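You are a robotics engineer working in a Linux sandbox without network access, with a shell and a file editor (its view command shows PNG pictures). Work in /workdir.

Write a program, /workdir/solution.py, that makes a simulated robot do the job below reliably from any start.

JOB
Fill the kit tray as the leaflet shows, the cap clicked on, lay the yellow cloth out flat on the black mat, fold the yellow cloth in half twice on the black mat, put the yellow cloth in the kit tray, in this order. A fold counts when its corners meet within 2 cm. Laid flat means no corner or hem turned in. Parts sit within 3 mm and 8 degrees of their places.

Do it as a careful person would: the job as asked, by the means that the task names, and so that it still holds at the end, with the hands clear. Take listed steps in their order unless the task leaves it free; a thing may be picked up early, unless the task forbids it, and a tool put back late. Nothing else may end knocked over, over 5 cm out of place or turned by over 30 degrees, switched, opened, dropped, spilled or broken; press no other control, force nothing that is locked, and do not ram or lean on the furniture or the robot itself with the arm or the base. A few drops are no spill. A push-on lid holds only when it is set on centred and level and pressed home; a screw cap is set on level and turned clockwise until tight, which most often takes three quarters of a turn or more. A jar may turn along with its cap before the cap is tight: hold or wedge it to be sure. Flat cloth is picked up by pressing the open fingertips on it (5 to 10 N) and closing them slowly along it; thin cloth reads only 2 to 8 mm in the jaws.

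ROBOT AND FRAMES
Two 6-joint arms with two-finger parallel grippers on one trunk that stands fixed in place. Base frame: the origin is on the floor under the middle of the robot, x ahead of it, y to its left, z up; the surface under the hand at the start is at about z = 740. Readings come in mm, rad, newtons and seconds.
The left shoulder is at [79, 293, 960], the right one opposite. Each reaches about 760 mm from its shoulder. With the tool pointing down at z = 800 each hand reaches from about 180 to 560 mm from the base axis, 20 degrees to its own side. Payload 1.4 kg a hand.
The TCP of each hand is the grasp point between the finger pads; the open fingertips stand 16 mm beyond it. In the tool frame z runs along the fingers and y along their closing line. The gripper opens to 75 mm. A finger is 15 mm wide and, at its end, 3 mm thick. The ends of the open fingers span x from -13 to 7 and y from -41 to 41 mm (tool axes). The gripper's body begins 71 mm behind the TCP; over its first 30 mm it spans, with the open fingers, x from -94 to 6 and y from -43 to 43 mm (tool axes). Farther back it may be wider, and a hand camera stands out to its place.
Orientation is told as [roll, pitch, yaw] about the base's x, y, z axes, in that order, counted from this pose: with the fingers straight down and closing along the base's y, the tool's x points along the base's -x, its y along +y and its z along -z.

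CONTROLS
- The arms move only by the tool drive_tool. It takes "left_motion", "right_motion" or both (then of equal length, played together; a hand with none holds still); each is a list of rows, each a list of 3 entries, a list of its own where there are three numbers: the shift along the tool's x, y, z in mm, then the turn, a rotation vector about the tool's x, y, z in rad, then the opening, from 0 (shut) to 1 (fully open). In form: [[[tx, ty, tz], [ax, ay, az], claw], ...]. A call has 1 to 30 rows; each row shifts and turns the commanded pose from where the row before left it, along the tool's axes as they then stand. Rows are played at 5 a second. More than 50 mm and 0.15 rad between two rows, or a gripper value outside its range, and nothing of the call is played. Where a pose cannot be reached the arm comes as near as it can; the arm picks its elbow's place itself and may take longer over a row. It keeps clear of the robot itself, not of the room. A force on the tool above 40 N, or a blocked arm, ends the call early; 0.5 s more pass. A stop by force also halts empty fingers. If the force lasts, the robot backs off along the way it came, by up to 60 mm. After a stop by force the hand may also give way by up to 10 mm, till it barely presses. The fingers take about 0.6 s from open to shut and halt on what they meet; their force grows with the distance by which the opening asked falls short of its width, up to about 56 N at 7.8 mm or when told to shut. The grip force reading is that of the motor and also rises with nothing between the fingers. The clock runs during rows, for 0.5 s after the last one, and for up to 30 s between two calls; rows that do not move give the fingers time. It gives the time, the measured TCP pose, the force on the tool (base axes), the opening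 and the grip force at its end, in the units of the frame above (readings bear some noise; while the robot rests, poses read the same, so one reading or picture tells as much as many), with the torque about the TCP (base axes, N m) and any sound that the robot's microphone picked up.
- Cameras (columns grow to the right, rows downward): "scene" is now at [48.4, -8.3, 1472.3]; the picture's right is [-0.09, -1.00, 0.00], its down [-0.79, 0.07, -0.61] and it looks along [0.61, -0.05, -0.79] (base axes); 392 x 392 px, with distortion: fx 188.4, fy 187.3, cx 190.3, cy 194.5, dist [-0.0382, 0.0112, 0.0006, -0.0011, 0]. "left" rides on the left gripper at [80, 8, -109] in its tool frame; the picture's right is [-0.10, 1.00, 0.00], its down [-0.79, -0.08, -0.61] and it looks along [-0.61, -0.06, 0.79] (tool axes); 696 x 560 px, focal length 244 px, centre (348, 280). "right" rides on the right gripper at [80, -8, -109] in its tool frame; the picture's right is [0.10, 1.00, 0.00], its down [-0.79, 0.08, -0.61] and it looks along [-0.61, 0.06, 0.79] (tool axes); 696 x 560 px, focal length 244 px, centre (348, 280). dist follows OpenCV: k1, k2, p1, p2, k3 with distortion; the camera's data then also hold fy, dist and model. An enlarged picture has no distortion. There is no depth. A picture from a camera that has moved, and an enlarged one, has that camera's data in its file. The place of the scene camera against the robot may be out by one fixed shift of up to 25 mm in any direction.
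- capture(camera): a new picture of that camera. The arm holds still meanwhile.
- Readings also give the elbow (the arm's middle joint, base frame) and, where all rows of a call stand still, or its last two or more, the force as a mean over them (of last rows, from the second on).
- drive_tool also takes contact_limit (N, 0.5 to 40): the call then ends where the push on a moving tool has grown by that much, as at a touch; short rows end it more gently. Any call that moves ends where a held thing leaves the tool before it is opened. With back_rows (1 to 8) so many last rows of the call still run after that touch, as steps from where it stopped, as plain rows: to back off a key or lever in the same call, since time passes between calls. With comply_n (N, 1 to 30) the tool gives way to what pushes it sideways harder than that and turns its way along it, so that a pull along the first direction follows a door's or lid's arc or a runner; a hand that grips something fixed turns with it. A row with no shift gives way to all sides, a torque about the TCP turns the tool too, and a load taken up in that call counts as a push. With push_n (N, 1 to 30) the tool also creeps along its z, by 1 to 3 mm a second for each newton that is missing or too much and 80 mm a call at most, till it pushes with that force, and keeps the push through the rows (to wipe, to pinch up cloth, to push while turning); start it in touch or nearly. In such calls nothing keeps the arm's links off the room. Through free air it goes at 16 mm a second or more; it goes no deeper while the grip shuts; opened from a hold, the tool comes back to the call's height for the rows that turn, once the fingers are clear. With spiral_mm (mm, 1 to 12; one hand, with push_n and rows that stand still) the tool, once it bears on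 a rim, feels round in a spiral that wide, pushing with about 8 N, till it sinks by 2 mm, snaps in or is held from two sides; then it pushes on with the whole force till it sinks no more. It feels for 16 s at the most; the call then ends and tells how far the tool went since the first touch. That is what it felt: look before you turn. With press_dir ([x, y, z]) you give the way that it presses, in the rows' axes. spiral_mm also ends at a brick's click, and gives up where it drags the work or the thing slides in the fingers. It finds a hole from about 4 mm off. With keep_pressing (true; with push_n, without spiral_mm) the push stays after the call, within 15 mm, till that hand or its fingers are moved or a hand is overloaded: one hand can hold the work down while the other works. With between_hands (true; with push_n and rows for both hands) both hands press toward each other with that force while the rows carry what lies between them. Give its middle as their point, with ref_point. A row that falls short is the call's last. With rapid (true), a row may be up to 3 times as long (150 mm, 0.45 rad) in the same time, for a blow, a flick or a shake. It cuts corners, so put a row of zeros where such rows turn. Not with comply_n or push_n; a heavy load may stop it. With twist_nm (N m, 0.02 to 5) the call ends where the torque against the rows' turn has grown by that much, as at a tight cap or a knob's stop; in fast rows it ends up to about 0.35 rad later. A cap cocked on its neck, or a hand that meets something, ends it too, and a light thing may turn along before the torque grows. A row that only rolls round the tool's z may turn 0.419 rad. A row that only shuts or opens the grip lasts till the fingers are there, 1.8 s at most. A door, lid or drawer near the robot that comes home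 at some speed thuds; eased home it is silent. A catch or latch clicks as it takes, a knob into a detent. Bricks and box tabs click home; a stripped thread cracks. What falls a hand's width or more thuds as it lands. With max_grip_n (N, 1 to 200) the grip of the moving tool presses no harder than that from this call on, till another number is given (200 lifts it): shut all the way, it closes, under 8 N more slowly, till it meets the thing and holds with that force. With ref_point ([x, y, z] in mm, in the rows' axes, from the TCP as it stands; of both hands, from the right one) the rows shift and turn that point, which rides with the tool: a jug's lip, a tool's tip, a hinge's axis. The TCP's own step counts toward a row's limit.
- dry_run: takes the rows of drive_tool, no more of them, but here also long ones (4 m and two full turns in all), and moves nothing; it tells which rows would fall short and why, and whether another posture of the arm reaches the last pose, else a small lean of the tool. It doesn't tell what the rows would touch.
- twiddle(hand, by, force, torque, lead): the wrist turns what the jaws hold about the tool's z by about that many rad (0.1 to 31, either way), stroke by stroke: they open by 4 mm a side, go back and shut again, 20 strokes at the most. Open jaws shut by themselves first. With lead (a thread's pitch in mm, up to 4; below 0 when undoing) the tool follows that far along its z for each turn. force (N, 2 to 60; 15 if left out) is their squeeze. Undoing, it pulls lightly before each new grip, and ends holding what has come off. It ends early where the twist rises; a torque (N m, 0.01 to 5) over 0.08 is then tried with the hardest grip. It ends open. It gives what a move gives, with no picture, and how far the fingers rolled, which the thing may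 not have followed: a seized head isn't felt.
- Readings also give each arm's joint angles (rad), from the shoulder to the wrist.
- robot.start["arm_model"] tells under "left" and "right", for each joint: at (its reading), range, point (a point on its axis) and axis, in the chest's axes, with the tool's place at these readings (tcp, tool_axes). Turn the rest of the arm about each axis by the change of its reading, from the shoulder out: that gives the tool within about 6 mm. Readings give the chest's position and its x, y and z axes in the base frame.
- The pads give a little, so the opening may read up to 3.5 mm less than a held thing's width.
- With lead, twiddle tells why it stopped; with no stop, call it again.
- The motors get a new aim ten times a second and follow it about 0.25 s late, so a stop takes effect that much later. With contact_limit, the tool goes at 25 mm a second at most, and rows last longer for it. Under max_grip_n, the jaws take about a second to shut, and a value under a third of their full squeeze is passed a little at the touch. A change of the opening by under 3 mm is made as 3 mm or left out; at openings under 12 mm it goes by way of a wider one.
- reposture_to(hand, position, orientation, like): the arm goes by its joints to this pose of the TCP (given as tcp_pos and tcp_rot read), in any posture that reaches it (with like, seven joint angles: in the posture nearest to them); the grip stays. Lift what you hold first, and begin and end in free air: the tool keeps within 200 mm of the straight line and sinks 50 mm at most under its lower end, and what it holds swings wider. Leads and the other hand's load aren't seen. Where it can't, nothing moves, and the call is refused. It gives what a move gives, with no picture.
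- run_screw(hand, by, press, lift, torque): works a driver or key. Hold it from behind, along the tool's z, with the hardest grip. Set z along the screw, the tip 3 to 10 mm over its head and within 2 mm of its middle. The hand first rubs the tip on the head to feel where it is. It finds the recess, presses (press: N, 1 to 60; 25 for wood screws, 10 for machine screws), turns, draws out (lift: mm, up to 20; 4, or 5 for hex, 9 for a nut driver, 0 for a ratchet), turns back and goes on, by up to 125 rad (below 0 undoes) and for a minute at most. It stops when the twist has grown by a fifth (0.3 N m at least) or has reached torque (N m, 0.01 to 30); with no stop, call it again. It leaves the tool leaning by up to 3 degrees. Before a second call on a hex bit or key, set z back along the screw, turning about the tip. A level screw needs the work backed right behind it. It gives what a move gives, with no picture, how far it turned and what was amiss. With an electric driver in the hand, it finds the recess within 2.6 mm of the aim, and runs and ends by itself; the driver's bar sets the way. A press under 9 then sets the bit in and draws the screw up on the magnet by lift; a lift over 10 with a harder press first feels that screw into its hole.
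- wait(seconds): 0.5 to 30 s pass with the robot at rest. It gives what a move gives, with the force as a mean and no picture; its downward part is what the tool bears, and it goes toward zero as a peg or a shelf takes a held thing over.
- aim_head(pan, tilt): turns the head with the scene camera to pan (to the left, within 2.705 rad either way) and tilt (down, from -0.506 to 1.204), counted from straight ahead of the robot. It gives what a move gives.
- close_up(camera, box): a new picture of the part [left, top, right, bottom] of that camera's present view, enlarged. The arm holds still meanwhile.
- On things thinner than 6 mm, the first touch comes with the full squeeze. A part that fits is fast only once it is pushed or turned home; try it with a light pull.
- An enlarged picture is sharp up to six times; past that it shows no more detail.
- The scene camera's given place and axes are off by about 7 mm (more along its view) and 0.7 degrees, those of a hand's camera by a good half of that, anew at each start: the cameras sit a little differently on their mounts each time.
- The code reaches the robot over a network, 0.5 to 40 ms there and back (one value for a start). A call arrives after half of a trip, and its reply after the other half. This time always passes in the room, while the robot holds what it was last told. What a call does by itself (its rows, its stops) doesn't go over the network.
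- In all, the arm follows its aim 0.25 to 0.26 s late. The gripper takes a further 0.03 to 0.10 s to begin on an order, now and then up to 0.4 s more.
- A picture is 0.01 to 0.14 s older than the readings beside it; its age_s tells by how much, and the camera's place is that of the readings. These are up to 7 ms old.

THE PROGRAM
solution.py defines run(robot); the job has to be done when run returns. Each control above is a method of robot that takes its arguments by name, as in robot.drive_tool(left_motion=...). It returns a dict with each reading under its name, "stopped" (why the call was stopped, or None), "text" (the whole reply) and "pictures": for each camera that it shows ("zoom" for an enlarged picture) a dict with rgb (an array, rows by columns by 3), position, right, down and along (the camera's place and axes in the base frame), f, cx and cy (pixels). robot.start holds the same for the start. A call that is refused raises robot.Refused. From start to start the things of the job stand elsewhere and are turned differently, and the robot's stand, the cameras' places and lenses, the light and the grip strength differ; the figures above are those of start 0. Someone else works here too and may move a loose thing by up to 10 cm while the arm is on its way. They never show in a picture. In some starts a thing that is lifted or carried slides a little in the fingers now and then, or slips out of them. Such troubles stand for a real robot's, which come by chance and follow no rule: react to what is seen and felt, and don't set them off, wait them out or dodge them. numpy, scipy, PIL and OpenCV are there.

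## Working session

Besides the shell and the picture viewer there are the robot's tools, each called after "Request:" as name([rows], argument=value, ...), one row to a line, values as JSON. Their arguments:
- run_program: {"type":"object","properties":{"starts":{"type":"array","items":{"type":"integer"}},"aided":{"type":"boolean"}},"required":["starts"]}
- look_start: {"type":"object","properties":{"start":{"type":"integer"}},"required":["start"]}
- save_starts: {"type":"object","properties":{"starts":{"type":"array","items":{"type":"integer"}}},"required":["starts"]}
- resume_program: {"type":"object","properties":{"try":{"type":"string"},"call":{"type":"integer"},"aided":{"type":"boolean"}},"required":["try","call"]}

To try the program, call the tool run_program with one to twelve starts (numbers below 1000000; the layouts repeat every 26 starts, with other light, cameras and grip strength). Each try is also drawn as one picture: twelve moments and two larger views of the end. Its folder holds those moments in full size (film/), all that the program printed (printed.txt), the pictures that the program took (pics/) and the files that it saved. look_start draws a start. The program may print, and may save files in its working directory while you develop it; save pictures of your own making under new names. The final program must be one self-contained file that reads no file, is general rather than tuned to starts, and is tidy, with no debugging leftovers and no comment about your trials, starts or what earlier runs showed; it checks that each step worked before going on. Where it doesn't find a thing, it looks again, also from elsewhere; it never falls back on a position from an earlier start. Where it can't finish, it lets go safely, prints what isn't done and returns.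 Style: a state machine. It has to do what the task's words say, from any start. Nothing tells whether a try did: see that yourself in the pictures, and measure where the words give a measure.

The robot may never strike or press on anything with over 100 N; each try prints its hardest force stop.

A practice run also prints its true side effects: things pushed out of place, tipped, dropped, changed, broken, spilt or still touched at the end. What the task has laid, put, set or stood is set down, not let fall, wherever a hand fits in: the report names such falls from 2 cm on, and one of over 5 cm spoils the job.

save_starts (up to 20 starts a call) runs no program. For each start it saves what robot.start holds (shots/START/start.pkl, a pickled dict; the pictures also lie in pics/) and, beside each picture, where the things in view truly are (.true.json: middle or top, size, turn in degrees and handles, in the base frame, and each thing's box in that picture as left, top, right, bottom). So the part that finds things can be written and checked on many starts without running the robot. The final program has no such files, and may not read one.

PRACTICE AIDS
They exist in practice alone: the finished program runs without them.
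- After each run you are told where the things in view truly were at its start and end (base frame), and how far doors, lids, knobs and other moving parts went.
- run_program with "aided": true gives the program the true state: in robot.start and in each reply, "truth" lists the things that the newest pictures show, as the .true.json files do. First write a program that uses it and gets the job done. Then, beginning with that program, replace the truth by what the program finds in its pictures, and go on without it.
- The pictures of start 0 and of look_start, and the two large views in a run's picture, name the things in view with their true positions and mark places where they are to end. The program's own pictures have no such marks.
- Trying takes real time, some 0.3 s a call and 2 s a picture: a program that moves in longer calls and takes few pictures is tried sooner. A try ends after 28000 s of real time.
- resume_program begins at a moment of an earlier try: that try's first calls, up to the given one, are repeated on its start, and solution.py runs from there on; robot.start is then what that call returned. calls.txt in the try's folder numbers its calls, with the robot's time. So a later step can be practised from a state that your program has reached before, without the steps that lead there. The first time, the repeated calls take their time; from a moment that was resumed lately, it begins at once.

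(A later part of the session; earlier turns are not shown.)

```bash
cd /workdir; cat src/61_spreading.py; cat src/80_job.py
```

```text
# ---------------------------------------------------------------- laying the cloth out

class Grab:
    """Two corners of the cloth's outline, and how likely they are the two ends of one of its hems."""

    def __init__(self, outline, left, right):
        self.left, self.right = left, right
        self.chord = norm(left.xy - right.xy)
        self.line = (left.xy - right.xy) / max(self.chord, 1)
        ahead = (right.index - left.index) % len(outline)
        arc = min(ahead, len(outline) - ahead)
        facing = [max(corner.ahead @ line, corner.behind @ line) for corner, line in ((left, -self.line), (right, self.line))]
        straight = np.exp(-((self.chord - SIDE + 3) / 16) ** 2) * np.prod([0.5 + 0.5 * np.exp(12 * (cosine - 1)) for cosine in facing])
        self.hem = max(straight, 0.4 * np.exp(-((arc - SIDE) / 25) ** 2))
        self.sense = 1 if cross2(self.line, outline.mean(0) - right.xy) > 0 else -1       # the hands move away from the cloth
        self.worth = left.belief * right.belief * (self.hem + 0.05 * self.chord / SIDE) + 0.01 * self.chord / SIDE


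class SpreadHands(ClothHands):
    """Lifts the cloth by its corners until it hangs free, and lays it down again while drawing it along."""

    OPENING = 42.0
    HEM_SPAN = SIDE - 2 * OPENING - 12      # between the fingertips, when they hold the two ends of a hem
    HANG = 290.0

    def __init__(self, rig):
        super().__init__(rig)
        self.lanes, self.hints = None, []

    def free(self, points, margin=8.0):
        """Whether cloth that lies at these points keeps off what stands on the bench."""
        return all((np.abs(frame.local(points)) > half + margin).any(-1).all() for frame, half, _ in self.rig.obstacles.values())

    def lane_paths(self, place, sense, run, span):
        stations = ((run, self.HANG), (run, 195 + 15 * (sense > 0)), (run - 30, 165 + 15 * (sense > 0)), (run - 90, 140), (50, 35), (0, 15))
        return {arm: [at(place.world([sense * (SIDE / 2 - 9 - back), arm.side * span / 2]), height) for back, height in stations]
                for arm in self.rig.arms}

    def lift_paths(self, ends, place):
        """Paths from the two ends of the held edge up and round, to over the place; and the turn."""
        held, width = Frame(ends.mean(0), heading(ends[0] - ends[1]) - np.pi / 2), norm(ends[0] - ends[1])
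        turn = wrap(place.yaw - held.yaw)
        frames = [Frame(held.xy + (place.xy - held.xy) * share, held.yaw + turn * share) for share in np.linspace(0, 1, 6)]
        return {arm: [at(frame.world([0, arm.side * width / 2]), height) for frame, height in zip(frames, (80, 200, 260, 280, 290, 290))]
                for arm in self.rig.arms}, turn

    def find_lanes(self):
        """Places on the mat for the flat cloth, best first, each with the way and the run to lay it there."""
        mat, lanes = self.rig.mat, []
        for yaw, x, y in zip(*grid(mat.yaw + np.arange(-1, 2) * np.pi / 2, [-20, 0, 20, 60, 100], [-38, -20, 0, 20, 38])):
            place = Frame(mat.world([x, y]), yaw)
            middles = {arm: place.world([0, arm.side * (SIDE / 2 - 12)]) for arm in self.rig.arms}
            halving = abs(yaw) < 1 and self.plan(middles, dict.fromkeys(middles, place.axes[0]))
            if not halving or not self.free(polygon_samples(place.world(box_corners([SIDE / 2] * 2)), 8, 0)[0]):
                continue
            self.adopt(dict.fromkeys(self.rig.arms, (yaw, hand_axes(yaw, 0.3))))
            for sense, run in itertools.product((1, -1), (330, 280)):
                paths = self.lane_paths(place, sense, run, self.HEM_SPAN)
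                if min(path[0][0] for path in paths.values()) > 205:
                    swept = place.world(np.stack(grid(-sense * np.arange(130, run - 90, 20), np.arange(-125, 126, 25)), -1))
                    cost = self.carry_cost(paths, 0.0, level=True) + halving[0] + np.hypot(x / 20, y / 38) * 0.1 + (x > 20)
                    lanes.append((place, sense, run, cost + 0.2 * (run < 300) + 0.4 * (not self.free(swept))))
        return sorted((lane for lane in lanes if lane[3] < np.inf), key=lambda lane: lane[3])

    def corners_of(self, outline):
        """The outline's corners, with the belief that each is one of the cloth's own."""
        corners = [corner for corner in find_corners(outline) if self.rig.mat.local(corner.xy)[0] > -MAT_HALF[0] - 22]
        for xy, belief in self.hints:
            xy = outline[(outline @ xy).argmax()] if norm(xy) < 2 else xy
            nearest = min(corners, key=lambda corner: norm(corner.xy - xy))
            if norm(nearest.xy - xy) < 35:
                nearest.belief = 1 - (1 - nearest.belief) * (1 - belief)
        return corners

    def plan_grab(self, grab):
        """The spots, the postures and the lane for laying the cloth by these two corners, and the cost; or None."""
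        left, right = self.rig.arms
        spots = {arm: corner.xy + corner.inward * 13 - arm.side * grab.line * self.OPENING / 2
                 for arm, corner in ((left, grab.left), (right, grab.right))}
        span = max(norm(spots[left] - spots[right]) - self.OPENING + 4, self.HEM_SPAN * (grab.hem > 0.2))
        nearer = {arm: xy - arm.side * grab.line * 17 for arm, xy in spots.items()}
        plan = span > 135 and self.plan(nearer, dict.fromkeys(spots, grab.line), 0.5, senses=(-1,))
        if not plan:
            return None
        self.adopt(plan[1])
        for place, sense, run, cost in [lane for lane in self.lanes if lane[1] == grab.sense][:12]:
            lift, turn = self.lift_paths(np.array(list(nearer.values())), place)
            if (self.carry_cost(self.lane_paths(place, sense, run, span), turn, level=True) < 2
                    and self.carry_cost(lift, np.linspace(0, turn, 6)) < 2):
                return plan[0] + 0.1 * turn ** 2 + cost, spots, plan[1], (place, sense, run), span
        return None

    def best_grab(self, outline, corners):
        """The most promising pair of corners that the hands can take, with its plan; or None."""
        grabs = [Grab(outline, a, b) for a, b in itertools.permutations(corners, 2) if norm(a.xy - b.xy) > 170]
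        best = (0.0, None)
        worths = [grab.worth / self.rig.varied(1.0) ** 3 for grab in grabs]
        for worth, grab in sorted(zip(worths, grabs), key=lambda pair: -pair[0])[:30]:
            plan = worth > best[0] and abs(wrap(heading(grab.line) - np.pi / 2)) < 2.1 and self.plan_grab(grab)
            if plan and worth / (1 + 0.3 * plan[0]) > best[0]:
                best = (worth / (1 + 0.3 * plan[0]), (grab, *plan[1:]))
        return best[1]

    def lay_by_pair(self, grab, spots, ways, lane, span):
        """True if the cloth was lifted by both corners and laid on the mat."""
        rig, (left, right), (place, sense, _) = self.rig, self.rig.arms, lane
        self.hints = []
        self.approach(spots, ways, self.OPENING)
        if not self.take(left, spots[left], -grab.left.inward, self.OPENING):
            return False
        if not self.take(right, spots[right] + grab.line * 12, -grab.right.inward, self.OPENING, left):
            self.spread({left: grab.line}, self.OPENING)
            return False
        ends = np.array([self.tip(arm)[:2] for arm in rig.arms])
        (lift, turn), width = self.lift_paths(ends, place), norm(ends[0] - ends[1])
        log('   gaps', left.gap, right.gap, 'width', round(width), 'span', round(span), 'turn', round(turn, 2), 'lane', rig.mat.local(place.xy), round(place.yaw, 2), lane[1:], list(self.bite.values()))
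        span = max(width, self.HEM_SPAN + 2 * self.OPENING - sum(self.bite.values())) if grab.hem > 0.2 else width - 5
        self.carry({arm: path[:1] for arm, path in lift.items()})
        self.carry({arm: path[1:] for arm, path in lift.items()}, turn)
        paths = self.lane_paths(*lane, span)
        self.carry({arm: path[:1] for arm, path in paths.items()})
        rig.grip(dict.fromkeys(spots, 0), 3)
        log('   hang', left.gap, right.gap, [(arm.pose[0] - arm.goal[0]).round() for arm in spots]); CLOTH('   hang')
        if G.get('film'):
            FILM('hang')
            for i in range(1, len(paths[left])):
                self.carry({arm: [path[i]] for arm, path in paths.items()}, level=i == len(paths[left]) - 1); FILM('lay')
        else:
            self.carry({arm: path[1:] for arm, path in paths.items()}, level=True)
        kept = self.holds(*spots)
        self.spread({arm: place.axes[1] * arm.side for arm in spots}, self.OPENING)
        for arm, corner in ((left, grab.left), (right, grab.right)):
            self.hints.append((place.world([sense * SIDE / 2, arm.side * (span / 2 + self.OPENING + 6)]), 0.7 * corner.belief))
        self.hints.append((-sense * place.axes[0], 0.6))
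        return kept

    def plan_trail(self, corner):
        """The hand, its posture and the path for drawing the cloth out by one corner, so that both hands reach it then; or None."""
        mat, options = self.rig.mat, []
        spot = corner.xy + corner.inward * (13 + self.OPENING / 2)
        for arm, sense in itertools.product(self.rig.arms, (1, -1)):
            plan = self.plan({arm: spot}, {arm: corner.inward}, 0.8, (sense,))
            if plan is None:
                continue
            self.adopt(plan[1])
            lines = []
            for x, y, way in zip(*grid([-60, -20, 20, 60], [-30, 0, 30, 60], np.arange(16) * np.pi / 8)):
                lane = Frame(mat.world([x, y]), way)
                strip = lane.world(np.stack(grid(np.arange(-190, 171, 30), [-70, 0, 70]), -1))
                if self.free(strip, 20) and mat.local(strip)[:, 0].min() > -165 and strip[:, 0].min() > 200:
                    lines.append((norm(lane.xy - [400, 0]) / 300 + 0.6 * np.cos(way) ** 2, lane))
            for cost, lane in sorted(lines, key=lambda line: line[0])[:24]:
                path = [at(lane.world([along, 0]), height) for along, height in ((-190, 335), (-175, 300), (100, 35), (140, 15))]
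                turn = wrap(lane.yaw + sense * np.pi / 2 - plan[1][arm][0] + np.pi)
                options.append((cost + plan[0] + self.carry_cost({arm: path}, turn, level=True), arm, spot, plan[1], path, turn))
        best = min(options, key=lambda option: option[0], default=(np.inf,))
        return best[1:] if best[0] < np.inf else None

    def trail(self, corner, arm, spot, ways, path, turn):
        """True if the cloth was lifted by the corner and drawn out behind it."""
        self.hints = []
        self.approach({arm: spot}, ways, self.OPENING)
        if not self.take(arm, spot, -corner.inward, self.OPENING):
            return False
        start, way = self.tip(arm), unit(path[-1] - path[0] - UP * (path[-1] - path[0])[2])[:2]
        log('   gap', arm.gap, arm.name, 'turn', round(turn, 2), self.rig.mat.local(np.array(path)[[0, -1]]).round())
        self.carry({arm: [start + UP * 70, at(start + (path[0] - start) * 0.3, 280), path[0]]}, turn)
        self.rig.grip({arm: 0}, 3); CLOTH('   hang')
        self.carry({arm: path[1:]}, level=True)
        kept = self.holds(arm)
        self.spread({arm: way}, self.OPENING)
        self.hints = [(path[-1][:2] + way * (self.OPENING + 10), 0.8 * corner.belief), (-way, 0.8)]
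        return kept

    def plan_stroke(self, starts, ends):
        """The cost, the tracks and the axes for drawing two points of the cloth to their ends, or None."""
        count, plans = int(norm(ends - starts).max() / 12) + 3, []
        for arms in (self.rig.arms, self.rig.arms[::-1]):
            tracks = {arm: np.linspace(start, end, count) for arm, start, end in zip(arms, starts, ends)}
            plan = self.shove_plan(tracks, 0.0)
            if plan is not None:
                plans.append((plan[0], tracks, plan[1]))
        return min(plans, key=lambda plan: plan[0], default=None)

    def plan_roll(self, sheet, k):
        """A stroke that rolls out a tucked corner: pressed behind its flap, the cloth is drawn away from it."""
        inward, nick = unit(sheet.centre - sheet.corners[k]), sheet.nicks[k]
        for depth, aside in ((290, 0), (255, 0), (230, 60), (230, -60), (190, 100), (190, -100)):
            starts = sheet.corners[k] + np.array([inward * (2 * nick + 15), inward * depth + left_of(inward) * aside])
            plan = self.plan_stroke(starts, starts + inward * (25 + 2 * nick))
            if plan is not None:
                return plan
        return None

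    def plan_smoothing(self, sheet, place):
        """A stroke on two opposite corners that presses them down, squares the cloth up and takes it towards the place."""
        yaw = sheet.frame.yaw + np.clip(wrap(4 * (place.yaw - sheet.frame.yaw)) / 4, -0.25, 0.25)
        aims = Frame(place.xy, yaw).world(box_corners([SIDE / 2 + 2] * 2))
        inward = unit(sheet.centre - sheet.corners)
        needs = np.maximum(sheet.nicks[:2], sheet.nicks[2:]) - sheet.diagonals / 3
        for depth, k in itertools.product((20, 45, 80), np.argsort(-needs)):
            plan = self.plan_stroke((sheet.corners + inward * depth)[k::2], (aims + unit(place.xy - aims) * depth)[k::2])
            if plan is not None:
                return plan
        return None


# ---------------------------------------------------------------- the job, as a state machine

class Job:
    """Each state is a method that does one step, checks it, and names the next state."""

    PATIENCE = 14           # how many steps may go wrong before the job is given up

    def __init__(self, robot):
        self.rig = Rig(robot)
        self.bench = self.parts = self.cloth = self.home = None
        self.sheet, self.troubles, self.strokes = None, 0, 0

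    def run(self, state="calibrate"):
        while state != "done":
            log('STATE', state, self.rig.reply["clock"], round(time.process_time()))
            try:
                state = getattr(self, state)()
            except (Trouble, self.rig.robot.Refused) as trouble:
                log('TROUBLE', trouble)
                self.troubles += 1
                self.rig.variety += 0.3
                self.let_go()
                if self.troubles > self.PATIENCE or self.bench is None:
                    return print(f"Stopped in the step '{state}': {trouble}.")
                state = "survey"

    def let_go(self):
        """Set down what the hands hold, and take them out of the way."""
        rig = self.rig
        if self.cloth is not None:
            self.cloth.let_go()
        for arm in rig.arms:
            arm.relax()
            if len(arm.load) and not (arm.gap > 12 and self.parts.put_aside(arm)):
                self.parts.release(arm)
        rig.park(*rig.arms)

    def calibrate(self):
        rig = self.rig
        rig.park(*rig.arms)
        rig.locate_mat()
        for arm in rig.arms:
            rig.locate_fingers(arm)
            rig.calibrate(arm)
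            rig.park(arm)
        self.bench = Bench(rig)
        self.parts, self.cloth = PartHands(rig, self.bench), FoldHands(rig)
        return "survey"

    def survey(self):
        """Look where the tray and the loose parts are now."""
        bench = self.bench
        self.rig.park(*self.rig.arms)
        if not bench.look_at_tray() or not bench.look_at_cloth():
            raise Trouble("the tray or the cloth is not in view")
        missing = bench.look_for([part for part in PARTS if not bench.seated(part)])
        if missing:
            raise Trouble(f"the {missing[0].name} is not in view")
        loose = [part for part in PARTS if not bench.seated(part)]
        if not loose:
            return "return_tray" if self.home else "flatten"
        return "fetch_tray" if max(self.parts.seat_cost(part, bench.tray) for part in loose) > 0.65 else "fill"

    def slide_tray(self, drag):
        """Move one part out of the tray's way or, if there is none, slide the tray; True in that case."""
        bench, parts = self.bench, self.parts
        if drag.cost == np.inf:
            raise Trouble("no hand can slide the tray")
        for part in PARTS:
            if not bench.seated(part) and drag.sweeps(part, bench.poses[part][0][:2]):
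                spots = parts.free_spots(part)
                spots = spots[~drag.sweeps(part, spots) & (np.abs(drag.target.local(spots)) > Tray.HALF + 60).any(-1)]
                self.move_part(*parts.plan_relay(part, spots, drag.target.seat(part))[1:], parts.set_down)
                return False
        if not drag.run():
            raise Trouble("the tray did not follow the hand")
        bench.move_tray(drag.target)
        return True

    def move_part(self, source, target, finish):
        if source is None:
            raise Trouble("no hand can take a part where it has to go")
        log(source.part.name, finish.__name__, source.arm.name, 'tilt', round(np.arccos(-source.axes[2, 2]), 2), target.pose[0].round()); G['arm'] = source.arm
        if not self.parts.pick(source):
            raise Trouble(f"the {source.part.name} was not picked up")
        if not finish(target):
            raise Trouble(f"the {source.part.name} did not get to its place")
        self.rig.variety = 0.0

    def fetch_tray(self):
        """Slide the tray along the bench until the hands reach its holes with ease."""
        rig, tray = self.rig, self.bench.tray
        self.home = self.home or tray
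        options = []
        obstacles, rig.obstacles = rig.obstacles, {}
        for offset in np.stack(grid([0, -25], np.arange(-240, 241, 40)), -1):
            target = Tray(tray.xy + offset @ rig.mat.axes, tray.yaw)
            if rig.mat.local(target.hull())[:, 1].max() < 460:
                cost = max(self.parts.seat_cost(part, target) for part in PARTS)
                options.append((cost + norm(offset) / 1000 + 0.1 * (offset[0] != 0), target))
        rig.obstacles = obstacles
        target = min(options, key=lambda option: option[0])[1]
        log('fetch', rig.mat.local(target.xy) - rig.mat.local(tray.xy))
        if norm(target.xy - tray.xy) < 1:
            return "fill"
        self.slide_tray(Drag(rig, tray, target))
        return "survey"

    def fill(self):
        """Put the next part in its place, or nearer to it."""
        bench, parts = self.bench, self.parts
        part, *others = [part for part in PARTS if not bench.seated(part)]
        cost, *holds = parts.plan(part, bench.poses[part], bench.seat(part), 40)
        if cost > 0.85:
            relay_cost, *relay = parts.plan_relay(part, parts.free_spots(part), bench.seat(part))
            log('relay', cost, relay_cost)
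            if min(cost, relay_cost) == np.inf and others:
                # Another part stands in the hand's way: the nearest goes first.
                place = bench.poses[part][0]
                other = min(others, key=lambda other: norm(bench.poses[other][0] - place))
                spots = parts.free_spots(other)
                relay_cost, *relay = parts.plan_relay(other, spots[norm(spots - place[:2]) > 280], bench.tray.seat(other))
            if relay_cost < cost - 0.1:
                self.move_part(*relay, parts.set_down)
                return "survey"
        self.move_part(*holds, parts.insert)
        return "survey"

    def return_tray(self):
        if norm(self.bench.tray.xy - self.home.xy) > 20:
            self.slide_tray(Drag(self.rig, self.bench.tray, self.home))
        else:
            self.home = None
        return "survey"

    def look_at_cloth(self, height):
        self.rig.park(*self.rig.arms)
        if not self.bench.look_at_cloth(height, closely=True):
            raise Trouble("the cloth is not in view")
        return self.bench.cloth

    def flatten(self):
        """Choose by the cloth's outline what it needs next to lie flat on the mat."""
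        hands, outline = self.cloth, self.look_at_cloth(3)
        self.sheet = sheet = Sheet(outline, self.rig.mat.yaw)
        hands.lanes = hands.lanes or hands.find_lanes()
        SHOW(sheet, hands.corners_of(outline))
        if G['n'] > G.get('max', 9):
            return "done"
        if sheet.flat and self.on_mat(sheet):
            return "done"
        if sheet.open and self.strokes < 6:
            return "smooth"
        return "lay_out"

    def on_mat(self, sheet):
        return (np.abs(self.rig.mat.local(sheet.corners)) < MAT_HALF - 3).all()

    def smooth(self):
        """Roll out a tucked corner, or press the corners down and square the cloth up."""
        hands, sheet = self.cloth, self.sheet
        self.strokes += 1
        if sheet.nicks.max() > 10:
            plan = hands.plan_roll(sheet, sheet.nicks.argmax())
        else:
            plan = hands.plan_smoothing(sheet, hands.lanes[0][0])
        log('   stroke', sheet.nicks.max() > 10, plan and (round(plan[0], 2), [(self.rig.mat.local(t[0]).round(), (t[-1] - t[0]).round()) for t in plan[1].values()]))
        if plan is None:
            return "lay_out"
        hands.hints = []
        hands.shove(*plan[1:])
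        return "flatten"

    def lay_out(self):
        """Lift the cloth by two of its corners, or by one, and lay it out again."""
        hands, outline = self.cloth, self.sheet.outline
        self.strokes = 0
        corners = hands.corners_of(outline)
        plan = hands.best_grab(outline, corners)
        log('   grab', plan and (round(plan[0].worth, 2), round(plan[0].hem, 2), round(plan[0].chord), self.rig.mat.local(plan[0].left.xy).round(), self.rig.mat.local(plan[0].right.xy).round()))
        if plan is not None and plan[0].worth > 0.03:
            if not hands.lay_by_pair(*plan):
                raise Trouble("the cloth was not held by both corners")
            return "flatten"
        beliefs = self.rig.varied([corner.belief for corner in corners])
        for corner in [corners[i] for i in np.argsort(-beliefs)]:
            plan = hands.plan_trail(corner)
            if plan is not None:
                if not hands.trail(corner, *plan):
                    raise Trouble("the cloth was not held by its corner")
                return "flatten"
        raise Trouble("no hand can reach the cloth")
```

```bash
cd /workdir; cat src/62_folding.py; cat src/55_cloth_sight.py
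```

```text
# ---------------------------------------------------------------- gripping folded cloth by its faces

JAW_GAP = 28.0
STRIP_HALF = np.array([63.0, 125.0])
PAD_HALF = np.array([63.0, 63.0])
STRIP_BITE = np.array([20.0, 36.0])         # the lower fingertip's aim: in from the hem, back from its loose corners
PAD_BITE = np.array([31.0, 24.0])


def jaw_axes(way, tilt, sense):
    """Axes of a hand whose fingers lean towards the heading way, one finger above the other."""
    return hand_axes(way + sense * np.pi / 2, tilt, way)


def jaw_tcp(xy, height, axes, gap=JAW_GAP):
    """The TCP that puts the tip of the lower finger at this place."""
    return tcp_for(at(xy, height), axes) + axes[..., 1] * np.sign(axes[..., 2:, 1]) * (gap / 2 + 3)


def jaw_tip(arm):
    position, axes = arm.pose
    return position - jaw_tcp([0, 0], -TABLE_Z, axes, arm.gap)


class Hem:
    """An open edge of folded cloth, from the end of the fold to the loose corners; width is the cloth's, across it.

    A finger that has slipped under the fold can run along it and so get under all layers at the corners."""

    def __init__(self, folded, loose, inward, width):
        self.folded, self.loose, self.inward, self.width = folded, loose, inward, width
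        self.sense = np.sign(cross2(inward, loose - folded))
        self.along = left_of(inward) * self.sense
        self.door = folded + inward * 22

    def spot(self, bite):
        return self.loose + self.inward * bite[0] - self.along * bite[1]

    def way(self, angle):
        """The heading that is turned by this angle from along the hem towards the cloth."""
        return heading(self.along) - self.sense * angle


def hem_of(corners, folded, loose):
    """The hem between two of a four-sided cloth's corners."""
    across = corners[(2 * folded - loose) % 4] - corners[folded], corners[(2 * loose - folded) % 4] - corners[loose]
    return Hem(corners[folded], corners[loose], unit(across[0] + across[1]), norm(across[1]))


def strip_hems(side):
    """The hems at the two ends of a strip whose loose edges lie to this side of its frame's x."""
    return ((1, 0), (2, 3)) if side > 0 else ((0, 1), (3, 2))


class Slip:
    """How one hand gets to grip a hem near its loose corners while the other pins the cloth down."""

    def __init__(self, arm, hem, spot, entry, grip, cost):
        self.arm, self.hem, self.spot, self.entry, self.grip, self.cost = arm, hem, spot, entry, grip, cost
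        self.pin = self.poses = self.exit = None

    def axes(self, share):
        angle, tilt = self.entry + (self.grip - self.entry) * share
        return jaw_axes(self.hem.way(angle), tilt, self.hem.sense)

    def doorstep(self, depth):
        return self.hem.door + towards(self.hem.way(self.entry[0])) * depth

    def turned(self, turn, tilt, twist):
        """The hand's axes when the gripped corners have been turned over, like a page, by this angle."""
        way = self.hem.way(self.grip[0])
        bend = (np.pi / 2 - tilt) * np.cos(turn)
        return (rot_z(twist) @ rot(np.r_[left_of(self.hem.inward), 0] * turn) @ rot(np.r_[left_of(towards(way)), 0] * bend)
                @ jaw_axes(way, np.pi / 2, self.hem.sense))


class FoldHands(SpreadHands):
    """Grips the loose corners of folded cloth between the flats of the fingers, which leaves no crease."""

    def cheapest(self, arm, axes, cost, stations, **options):
        """The index of the cheapest axes that allow the lower fingertip at each (xy, height, gap), or None."""
        good = np.all([self.rig.allows(arm, jaw_tcp(xy, height, axes, gap), axes, 0.13, 8, skim=14, **options)
                       for xy, height, gap in stations], 0) & (cost < np.inf)
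        return np.flatnonzero(good)[cost[good].argmin()] if good.any() else None

    def slip_plans(self, arm, hem, bite):
        """Ways for a hand to grip a hem near its loose corners."""
        angle, tilt = grid(np.arange(0.5, 1.01, 0.1), [0.85, 0.9])
        cost = 3 * (angle - 0.7) ** 2 + 2 * (0.9 - tilt)
        before, spot = hem.door - towards(hem.way(angle)) * 15, hem.spot(bite)
        i = self.cheapest(arm, jaw_axes(hem.way(angle), tilt, hem.sense), cost,
                          [(before, 0, JAW_GAP), (before, 50, JAW_GAP), (hem.door + hem.along * 12, 0, JAW_GAP)])
        if i is None:
            return
        entry, entry_cost = np.array([angle[i], tilt[i]]), cost[i]
        angle, tilt = grid(np.arange(0.6, 1.11, 0.1), [0.7, 0.8, 0.9])
        cost = entry_cost + 2 * (angle - 0.8) ** 2 + (0.9 - tilt)
        while (i := self.cheapest(arm, jaw_axes(hem.way(angle), tilt, hem.sense), cost,
                                  [(spot, 0, JAW_GAP), (spot, 5, 3), (spot, 50, 3)])) is not None:
            yield Slip(arm, hem, spot, entry, np.array([angle[i], tilt[i]]), cost[i])
            cost = np.where(angle < angle[i], cost, np.inf)

    def plan_page(self, plan):
        """Add the poses that turn the gripped end over, like a page, on to the other end; True if there are any."""
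        hem, start = plan.hem, plan.spot
        end = start + hem.inward * (hem.width - 2 * STRIP_BITE[0] - self.SHORT) + hem.along * self.ALONG
        tilt, twist = grid(np.arange(0.4, 0.91, 0.1), np.arange(-3, 4) * 0.1)
        cost = 0.6 * np.abs(0.8 - tilt) + 8 * twist ** 2
        way = hem.way(-plan.grip[0]) + twist
        out = end + hem.inward * 22 - towards(way) * 8
        i = self.cheapest(plan.arm, jaw_axes(way, tilt, -hem.sense), cost,
                          [(end + hem.inward * 10, 10, 3), (end, 45, 3), (out, 10, 25), (out, 40, 25)])
        if i is None:
            return False
        plan.poses, plan.exit, plan.cost = [], np.r_[out[i] - end, 3], plan.cost + cost[i]
        for turn in np.linspace(0, np.pi, 11)[1:]:
            share = (1 - np.cos(turn)) / 2
            axes = plan.turned(turn, plan.grip[1] if turn < np.pi / 2 else tilt[i], twist[i] * share)
            tip = at(start + (end - start) * share, 14 + self.ARC * np.sin(turn))
            plan.poses.append((tip - axes @ [-3.0, 0.0, TIP], axes))
        return self.rig.allows(plan.arm, *map(np.array, zip(*plan.poses)), 0.1, 8, skim=14).all()

    SHORT, ALONG, ARC = 6.0, 6.0, 95.0

    def plan_delivery(self, plan, pad, bed):
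        """Add the poses that lay the gripped pad in the bed, its far corner first; True if there are any."""
        quarter, skew, twist, tilt = grid(np.arange(4), np.arange(-3, 4) * 0.1, np.arange(-2, 3) * 0.15, np.arange(0.3, 0.91, 0.15))
        cost = 3 * skew ** 2 + 3 * twist ** 2 + 0.5 * np.abs(tilt - 0.65)
        turn = bed.yaw + quarter * np.pi / 2 + skew - pad.yaw
        ahead = towards(heading(pad.xy - plan.spot) + turn)
        end = bed.xy - ahead * (norm(pad.xy - plan.spot) - 2)
        way = plan.hem.way(plan.grip[0]) + turn + twist
        axes = jaw_axes(way, tilt, plan.hem.sense)
        path = [(end + ahead * forward, height, 3) for forward, height in ((75, 185), (75, 135), (35, 55), (0, 16))]
        i = self.cheapest(plan.arm, axes, cost, path + [(end, 16, 20), (end - towards(way) * 20, 45, 20)], ignore=("bed",))
        if i is None:
            return False
        plan.poses = [(jaw_tcp(xy[i], height, axes[i], 3), axes[i]) for xy, height, _ in path]
        plan.exit, plan.cost = np.r_[-towards(way[i]) * 26, 20], plan.cost + cost[i]
        return True

    def plan_pin(self, plan):
        """Find where and how the other hand can press the cloth down, close to the fold's end; True if it can."""
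        rig, hem, arm, other = self.rig, plan.hem, plan.arm, self.rig.other(plan.arm)
        stations = [(plan.doorstep(-20), 50, 0), (plan.doorstep(14), 0, 0)]
        stations += [(hem.door + (plan.spot - hem.door) * share, 0, 1) for share in (0.4, 0.7, 1)]
        passing = [arm.balls(jaw_tcp(xy, height, plan.axes(share)), plan.axes(share), JAW_GAP) for xy, height, share in stations]
        passing = np.vstack([centres for centres, _ in passing]), np.hstack([radii for _, radii in passing])
        for depth in (65, 75, 85, 100):
            xy = hem.folded + hem.inward * depth + hem.along * 16
            out = heading(xy - other.base)
            swing, tilt, lean = grid(np.arange(-4, 5) * 0.4, np.arange(0, 0.91, 0.15), np.arange(-3, 4) * 0.4)
            axes = hand_axes(out + swing, tilt, out + lean)
            good = np.all([rig.allows(other, tcp_for(at(xy, h), axes), axes, skim=8) for h in (0, 62)], 0)
            good[good] = ball_gap(other.balls(tcp_for(at(xy), axes[good]), axes[good], 0), passing) > 10
            if good.any():
                plan.pin = xy, axes[good][(tilt + 0.1 * swing ** 2)[good].argmin()]
                plan.cost += (depth - 65) / 60
                return True
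        return False

    def best_slip(self, corners, hems, bed=None):
        """The cheapest way to grip by one of the hems (pairs of corner numbers) and fold, or lay in the bed; or None."""
        plans = []
        pad = Frame(corners.mean(0), heading(corners[0] - corners[1] + corners[3] - corners[2]))
        for ends, arm in itertools.product(hems, self.rig.arms):
            hem = hem_of(corners, *ends)
            if bed is None:
                plans += [plan for plan in self.slip_plans(arm, hem, STRIP_BITE) if self.plan_page(plan)]
            else:
                plans += [plan for plan in itertools.islice(self.slip_plans(arm, hem, PAD_BITE), 1)
                          if self.plan_delivery(plan, pad, bed)]
        return next((plan for plan in sorted(plans, key=lambda plan: plan.cost)[:4] if self.plan_pin(plan)), None)

    def best_place(self, frame, half, turns, worth, pace=200.0):
        """Of the places on the mat for a cloth of this half size, the best as (place, plan), or None.

        worth(place, limit) gives (cost, plan) or None; a shift by pace from frame counts as a cost of 1."""
        mat, places, best = self.rig.mat, [], (3.0, None)
        for x, y, turn in zip(*grid(np.arange(-80, 81, 20), np.arange(-100, 101, 20), turns)):
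            place = Frame(mat.world([x, y]), frame.yaw + turn)
            if (np.abs(mat.local(place.world(box_corners(half)))) < MAT_HALF - 5).all():
                places.append(((norm(place.xy - frame.xy) + 100 * abs(turn)) / pace, place))
        for effort, place in sorted(places, key=lambda place: place[0]):
            if effort > best[0] - 0.1:
                break
            found = worth(place, best[0] - effort)
            if found is not None and effort + found[0] < best[0]:
                best = (effort + found[0], (place, found[1]))
        return best[1]

    def plan_shove(self, frame, half, hems, bed=None):
        """The place and the shove that bring folded cloth to where it can be gripped well, or None."""
        left, right = self.rig.arms
        grips = [{left: [0, 95], right: [0, -95]}] * (bed is None) + [{left: [0, 0]}, {right: [0, 0]}]

        def worth(place, limit):
            plan = self.best_slip(place.world(box_corners(half)), hems, bed)
            if plan is None or 2 * plan.cost > limit:
                return None
            shove = next(filter(None, (self.shift_plan(frame, place, grip) for grip in grips)), None)
            return shove and (2 * plan.cost, shove)

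        turns = np.arange(-4, 5) * 0.2 if bed is None else np.arange(-9, 10) * 0.25
        return self.best_place(frame, half, turns, worth, 300.0)

    def plan_halving(self, corners):
        """How two hands pinch the flat cloth on its middle line and lay it down doubled, or None.

        Gives the spots, the postures, the turn, the paths, the strip's place and the side that its hems lie to."""
        left, right = self.rig.arms
        middles, pinches = (corners + np.roll(corners, -1, 0)) / 2, []
        for i in range(4):
            line = unit(middles[i] - middles[i - 2])
            spots = {left: middles[i] - line * 12, right: middles[i - 2] + line * 12}
            plan = self.plan(spots, dict.fromkeys(spots, left_of(line)))
            if plan is not None:
                pinches.append((plan[0], spots, plan[1], Frame(corners.mean(0), heading(line) - np.pi / 2)))
        for _, spots, ways, frame in sorted(pinches, key=lambda pinch: pinch[0]):
            self.adopt(ways)
            span = norm(spots[left] - spots[right]) / 2 - 1
            for side in (1, -1):
                def worth(place, limit):
                    fold = self.best_slip(place.world(box_corners(STRIP_HALF)), strip_hems(side))
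                    cost = 0.8 if fold is None else min(fold.cost, 0.8)
                    paths = {arm: [at(place.world([side * (back - STRIP_HALF[0]), arm.side * span]), height)
                                   for back, height in ((165, 140), (150, 105), (50, 30), (0, 6))] for arm in spots}
                    if cost < limit:
                        return cost + self.carry_cost(paths, place.yaw - frame.yaw, trail=side * place.axes[0]), paths

                found = self.best_place(frame, STRIP_HALF, np.arange(-4, 5) * 0.2, worth, 400.0)
                if found is not None:
                    return spots, ways, found[0].yaw - frame.yaw, found[1], found[0], side
        return None

    def halve(self, spots, ways, turn, paths, place, side):
        """Make the first fold; False if the cloth was not caught."""
        self.approach(spots, ways, 44)
        if not self.pinch(spots, 44):
            self.spread({arm: left_of(place.axes[1]) for arm in spots}, 20)
            return False
        self.carry({arm: [self.tip(arm) + UP * 130, path[0]] for arm, path in paths.items()}, turn)
        self.carry({arm: path[1:] for arm, path in paths.items()}, trail=side * place.axes[0])
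        self.withdraw(*spots)
        return True

    def shift_plan(self, start, end, grips):
        """Tracks and axes for sliding the cloth from one frame to another by fingertips at {arm: point in it}."""
        turn = wrap(end.yaw - start.yaw)
        shares = np.linspace(0, 1, int(max(abs(turn) / 0.09, norm(end.xy - start.xy) / 12)) + 2)
        frames = [Frame(start.xy + (end.xy - start.xy) * share, start.yaw + turn * share) for share in shares]
        tracks = {arm: np.array([frame.world(point) for frame in frames]) for arm, point in grips.items()}
        plan = self.shove_plan(tracks, turn)
        return plan and (tracks, plan[1])

    def skim(self, arm, stations, rows):
        """Take the lower fingertip through (xy, height, axes), a few at a time, holding it to its line.

        A fingertip that touches the mat digs in, so it is raised a little whenever it does."""
        lead, first, raised = np.zeros(3), 0, 0.0
        while first < len(stations):
            part = stations[first:first + rows]
            path = self.rig.joint_path(arm, [(jaw_tcp(xy, height + raised, axes) + lead, axes) for xy, height, axes in part])
            if self.rig.play({arm: path}, contact_limit=16):
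                lead = lead + np.clip(0.6 * (at(part[-1][0], part[-1][1] + raised) - jaw_tip(arm)), -1.5, 1.5)
                first, raised = first + rows, raised + 0.7 * (arm.force[2] > 8)
            else:
                raised += 1.0
                self.rig.shift(arm, UP * 2)
            if raised > 4:
                raise Trouble("a finger stuck on the mat")

    def slip(self, plan, clearance=2.5):
        """Grip the hem's loose corners; gives the jaws' gap."""
        rig, arm, hem = self.rig, plan.arm, plan.hem
        other, (spot, upright) = rig.other(arm), plan.pin
        self.approach({other: spot}, {other: (0, upright)}, 0)
        self.hover({other: spot}, 25)
        rig.settle(other, within=3)
        self.hover({other: spot}, 4, step=7)
        self.slide({other: (spot, spot)}, 6, rows=2)

        axes, outside, inside = plan.axes(0), plan.doorstep(-20), plan.doorstep(14)
        above, near, touch = rig.joint_path(arm, [(jaw_tcp(outside, height, axes), axes) for height in (50, 12, 0)])
        rig.swing({arm: above}, claws={arm: JAW_GAP / FULL_GAP})
        rig.play({arm: [(above + near) / 2, near]})
        rig.settle(arm)
        rig.play({arm: [(near + touch) / 2, touch] + [touch + arm.give(touch, -UP * 5)] * 2})
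        floor = jaw_tip(arm)[2] - TABLE_Z
        heights = floor + clearance + np.array([2.5, 2, 1, 0.5, 0, 0, 0, 0, 0, 0.5, 1, 1])
        self.skim(arm, [(xy, height, axes) for xy, height in zip(np.linspace(outside, inside, 12), heights)], 2)
        drift = hem.inward * ((plan.spot - inside) @ hem.inward)
        self.skim(arm, [(inside + (plan.spot - inside - drift) * share + drift * min(3 * share, 1), floor + 3.5,
                         plan.axes(min(3 * share, 1))) for share in np.linspace(0, 1, 13)[1:]], 4)
        axes, gaps = plan.axes(1), np.r_[np.linspace(JAW_GAP, 3, 6), 3, 3]
        shutting = rig.joint_path(arm, [(jaw_tcp(plan.spot, floor + 4, axes, gap), axes) for gap in gaps])
        rig.play({arm: shutting}, {arm: (gaps - 3) / FULL_GAP})
        self.hover({other: spot}, 6)
        rig.shift(other, unit(np.r_[unit(other.goal[0] - arm.goal[0] - 150 * (upright - axes)[:, 2])[:2], 1]) * 60)
        rig.park(other)
        return arm.gap

    def slip_out(self, plan):
        """Open the jaws and draw the lower finger out from under the cloth."""
        position, axes = plan.arm.goal
        position = position + axes[:, 1] * np.sign(axes[2, 1]) * 8
        self.rig.line(plan.arm, (position, axes), claw=20 / FULL_GAP, step=4)
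        self.rig.line(plan.arm, (position + plan.exit, axes), (position + plan.exit + UP * 30, axes), step=8)

# ---------------------------------------------------------------- seeing cloth

SIDE = 250.0                                # of the square cloth
OUTLINE_BLUR = 1.5                          # outlines in pictures lie this far outside the cloth


def yellowness(rgb):
    return (np.minimum(rgb[..., 0], 1.5 * rgb[..., 1]) - rgb[..., 2] - np.maximum(rgb[..., 1] - rgb[..., 0], 0)) / (rgb.mean(-1) + 30)


def resample(contour, step=1.0):
    """Evenly spaced points along a closed contour."""
    closed = np.vstack([contour, contour[:1]])
    way = np.r_[0, np.cumsum(norm(np.diff(closed, axis=0)))]
    marks = np.arange(0, way[-1] - step / 2, step)
    return np.stack([np.interp(marks, way, values) for values in closed.T], -1)


def area(contour):
    return cross2(contour, np.roll(contour, -1, 0)).sum() / 2


def cloth_outline(views, height, middle, half, cell):
    """The counter-clockwise outline of the largest yellow thing round middle, taken to lie at this height, or None;
    and those points of it where it goes on out of sight."""
    steps = np.arange(-half, half, cell)
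    points = at(middle + np.stack(np.meshgrid(steps, steps), -1), height)
    yellow, seen = np.zeros((2,) + points.shape[:2], bool)
    for view in views:
        pixels = view.project(points)
        fresh = view.sees(pixels) & ~seen
        yellow[fresh], seen = sample(yellowness(view.rgb), pixels[fresh]) > 0.6, seen | fresh
    mask = ndimage.binary_opening(yellow).astype(np.uint8)
    contours = cv2.findContours(mask, cv2.RETR_EXTERNAL, cv2.CHAIN_APPROX_NONE)[0]
    contour = max(contours, key=cv2.contourArea, default=None)
    if contour is None or cv2.contourArea(contour) * cell ** 2 < 2500:
        return None, None
    columns, rows = contour[:, 0].T
    outline = ndimage.gaussian_filter1d(points[rows, columns, :2], 1.2, axis=0, mode="wrap")
    cut = ndimage.binary_dilation(~seen, iterations=3, border_value=1)[rows, columns]
    return resample(outline if area(outline) > 0 else outline[::-1]), outline[cut]


class Corner:
    """A jutting point of an outline, with the lines of the two edges that meet there."""

    def __init__(self, outline, index):
        self.index, self.xy = index, outline[index]
        lines, self.waver = [], 0.0
        for sense in (1, -1):
            points = outline[(index + sense * np.arange(4, 22)) % len(outline)]
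            middle = points.mean(0)
            along = np.linalg.svd(points - middle)[2][0]
            along = along * np.sign(along @ (middle - self.xy))
            self.waver = max(self.waver, np.std(cross2(along, points - middle)))
            lines.append((middle, along))
        (a, self.ahead), (b, self.behind) = lines
        self.angle = (heading(self.behind) - heading(self.ahead)) % (2 * np.pi)
        self.inward = towards(heading(self.ahead) + self.angle / 2)
        apex = a + self.ahead * cross2(b - a, self.behind) / max(cross2(self.ahead, self.behind), 0.05)
        self.blunt = norm(outline - apex).min()
        self.belief = 0.12 + 0.8 * np.exp(-((self.angle - np.pi / 2) / 0.4) ** 2 - (self.blunt / 3) ** 2 - (self.waver / 1.2) ** 2)


def find_corners(outline):
    before, after = np.roll(outline, 9, 0) - outline, np.roll(outline, -9, 0) - outline
    bend = np.arctan2(cross2(-before, after), np.sum(-before * after, -1))
    peaks = (bend == ndimage.maximum_filter1d(bend, 21, mode="wrap")) & (bend > 0.45)
    return [Corner(outline, index) for index in np.flatnonzero(peaks)]


def pinch_spots(view, near, outward, line, opening):
    """The places round near where both open fingertips land on the cloth, as far out along outward as they go, outmost first."""
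    steps = np.arange(-100, 101.0)
    cells = near + np.stack(np.meshgrid(steps, steps, indexing="ij"), -1)
    pixels = view.project(at(cells, 2))
    cloth = (sample(yellowness(view.rgb), pixels) > 0.6) & view.sees(pixels)
    depth = ndimage.distance_transform_edt(ndimage.binary_closing(cloth, iterations=2))
    firm = np.min([ndimage.shift(depth, line * share * opening, order=1) for share in (-0.5, 0, 0.5)], 0) >= 9
    spots = cells[firm & (norm(cells - near) < 65)]
    return spots[np.argsort(-spots @ outward)][:600:3]


class Sheet:
    """The outline of the cloth as it lies, and the four-sided shape that fits it.

    Seen along the heading nearest to yaw, the corners are far left, near left, near right and far right."""

    def __init__(self, outline, yaw=0.0):
        self.outline, self.area = outline, area(outline)
        centre, _, angle = cv2.minAreaRect(outline.astype(np.float32))
        frame = Frame(centre, yaw + wrap(4 * (np.radians(angle) - yaw)) / 4)
        self.tips = (frame.local(outline) @ box_corners([1, 1]).T).argmax(0)
        lines = []
        for first, last in zip(self.tips, np.roll(self.tips, -1)):
            count = max((last - first) % len(outline), 12)
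            points = outline[(first + np.arange(count // 10, count - count // 10)) % len(outline)]
            fit = cv2.fitLine(points.astype(np.float32), cv2.DIST_HUBER, 1.0, 0.01, 0.01).ravel().astype(float)
            along = fit[:2] * np.sign(fit[:2] @ (points[-1] - points[0]))
            lines.append((fit[2:] + left_of(along) * OUTLINE_BLUR, along))
        self.corners = np.array([a + u * cross2(b - a, v) / max(cross2(u, v), 0.3)
                                 for (a, u), (b, v) in zip(lines[-1:] + lines, lines)])
        self.centre = self.corners.mean(0)
        self.edges = np.roll(self.corners, -1, 0) - self.corners
        self.sides = norm(self.edges)
        self.diagonals = norm(self.corners[:2] - self.corners[2:])
        self.frame = Frame(self.centre, heading(self.edges[2] - self.edges[0] + left_of(self.edges[1] - self.edges[3])))
        self.half = np.array([self.sides[::2].mean(), self.sides[1::2].mean()]) / 2
        self.nicks = np.array([norm(outline - corner).min() for corner in self.corners])
        misses = np.abs(np.min(cross2(unit(self.edges), outline[:, None] - self.corners), 1) + OUTLINE_BLUR)
        self.bulge = misses[(norm(outline[:, None] - self.corners) > 1.5 * self.nicks + 15).all(1)].max(initial=0)

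    @property
    def open(self):
        """Whether it is the whole square, but for ripples and tucked corners."""
        return np.abs(self.sides - SIDE).max() < 22 and self.area > SIDE ** 2 * 0.96 and self.nicks.max() < 36 and self.bulge < 11

    @property
    def flat(self):
        """Whether it is the whole square, with no corner or hem turned in."""
        return (self.open and np.abs(self.sides - SIDE - 2).max() < 7 and np.ptp(self.diagonals) < 8
                and self.nicks.max() < 5 and self.bulge < 7)
```

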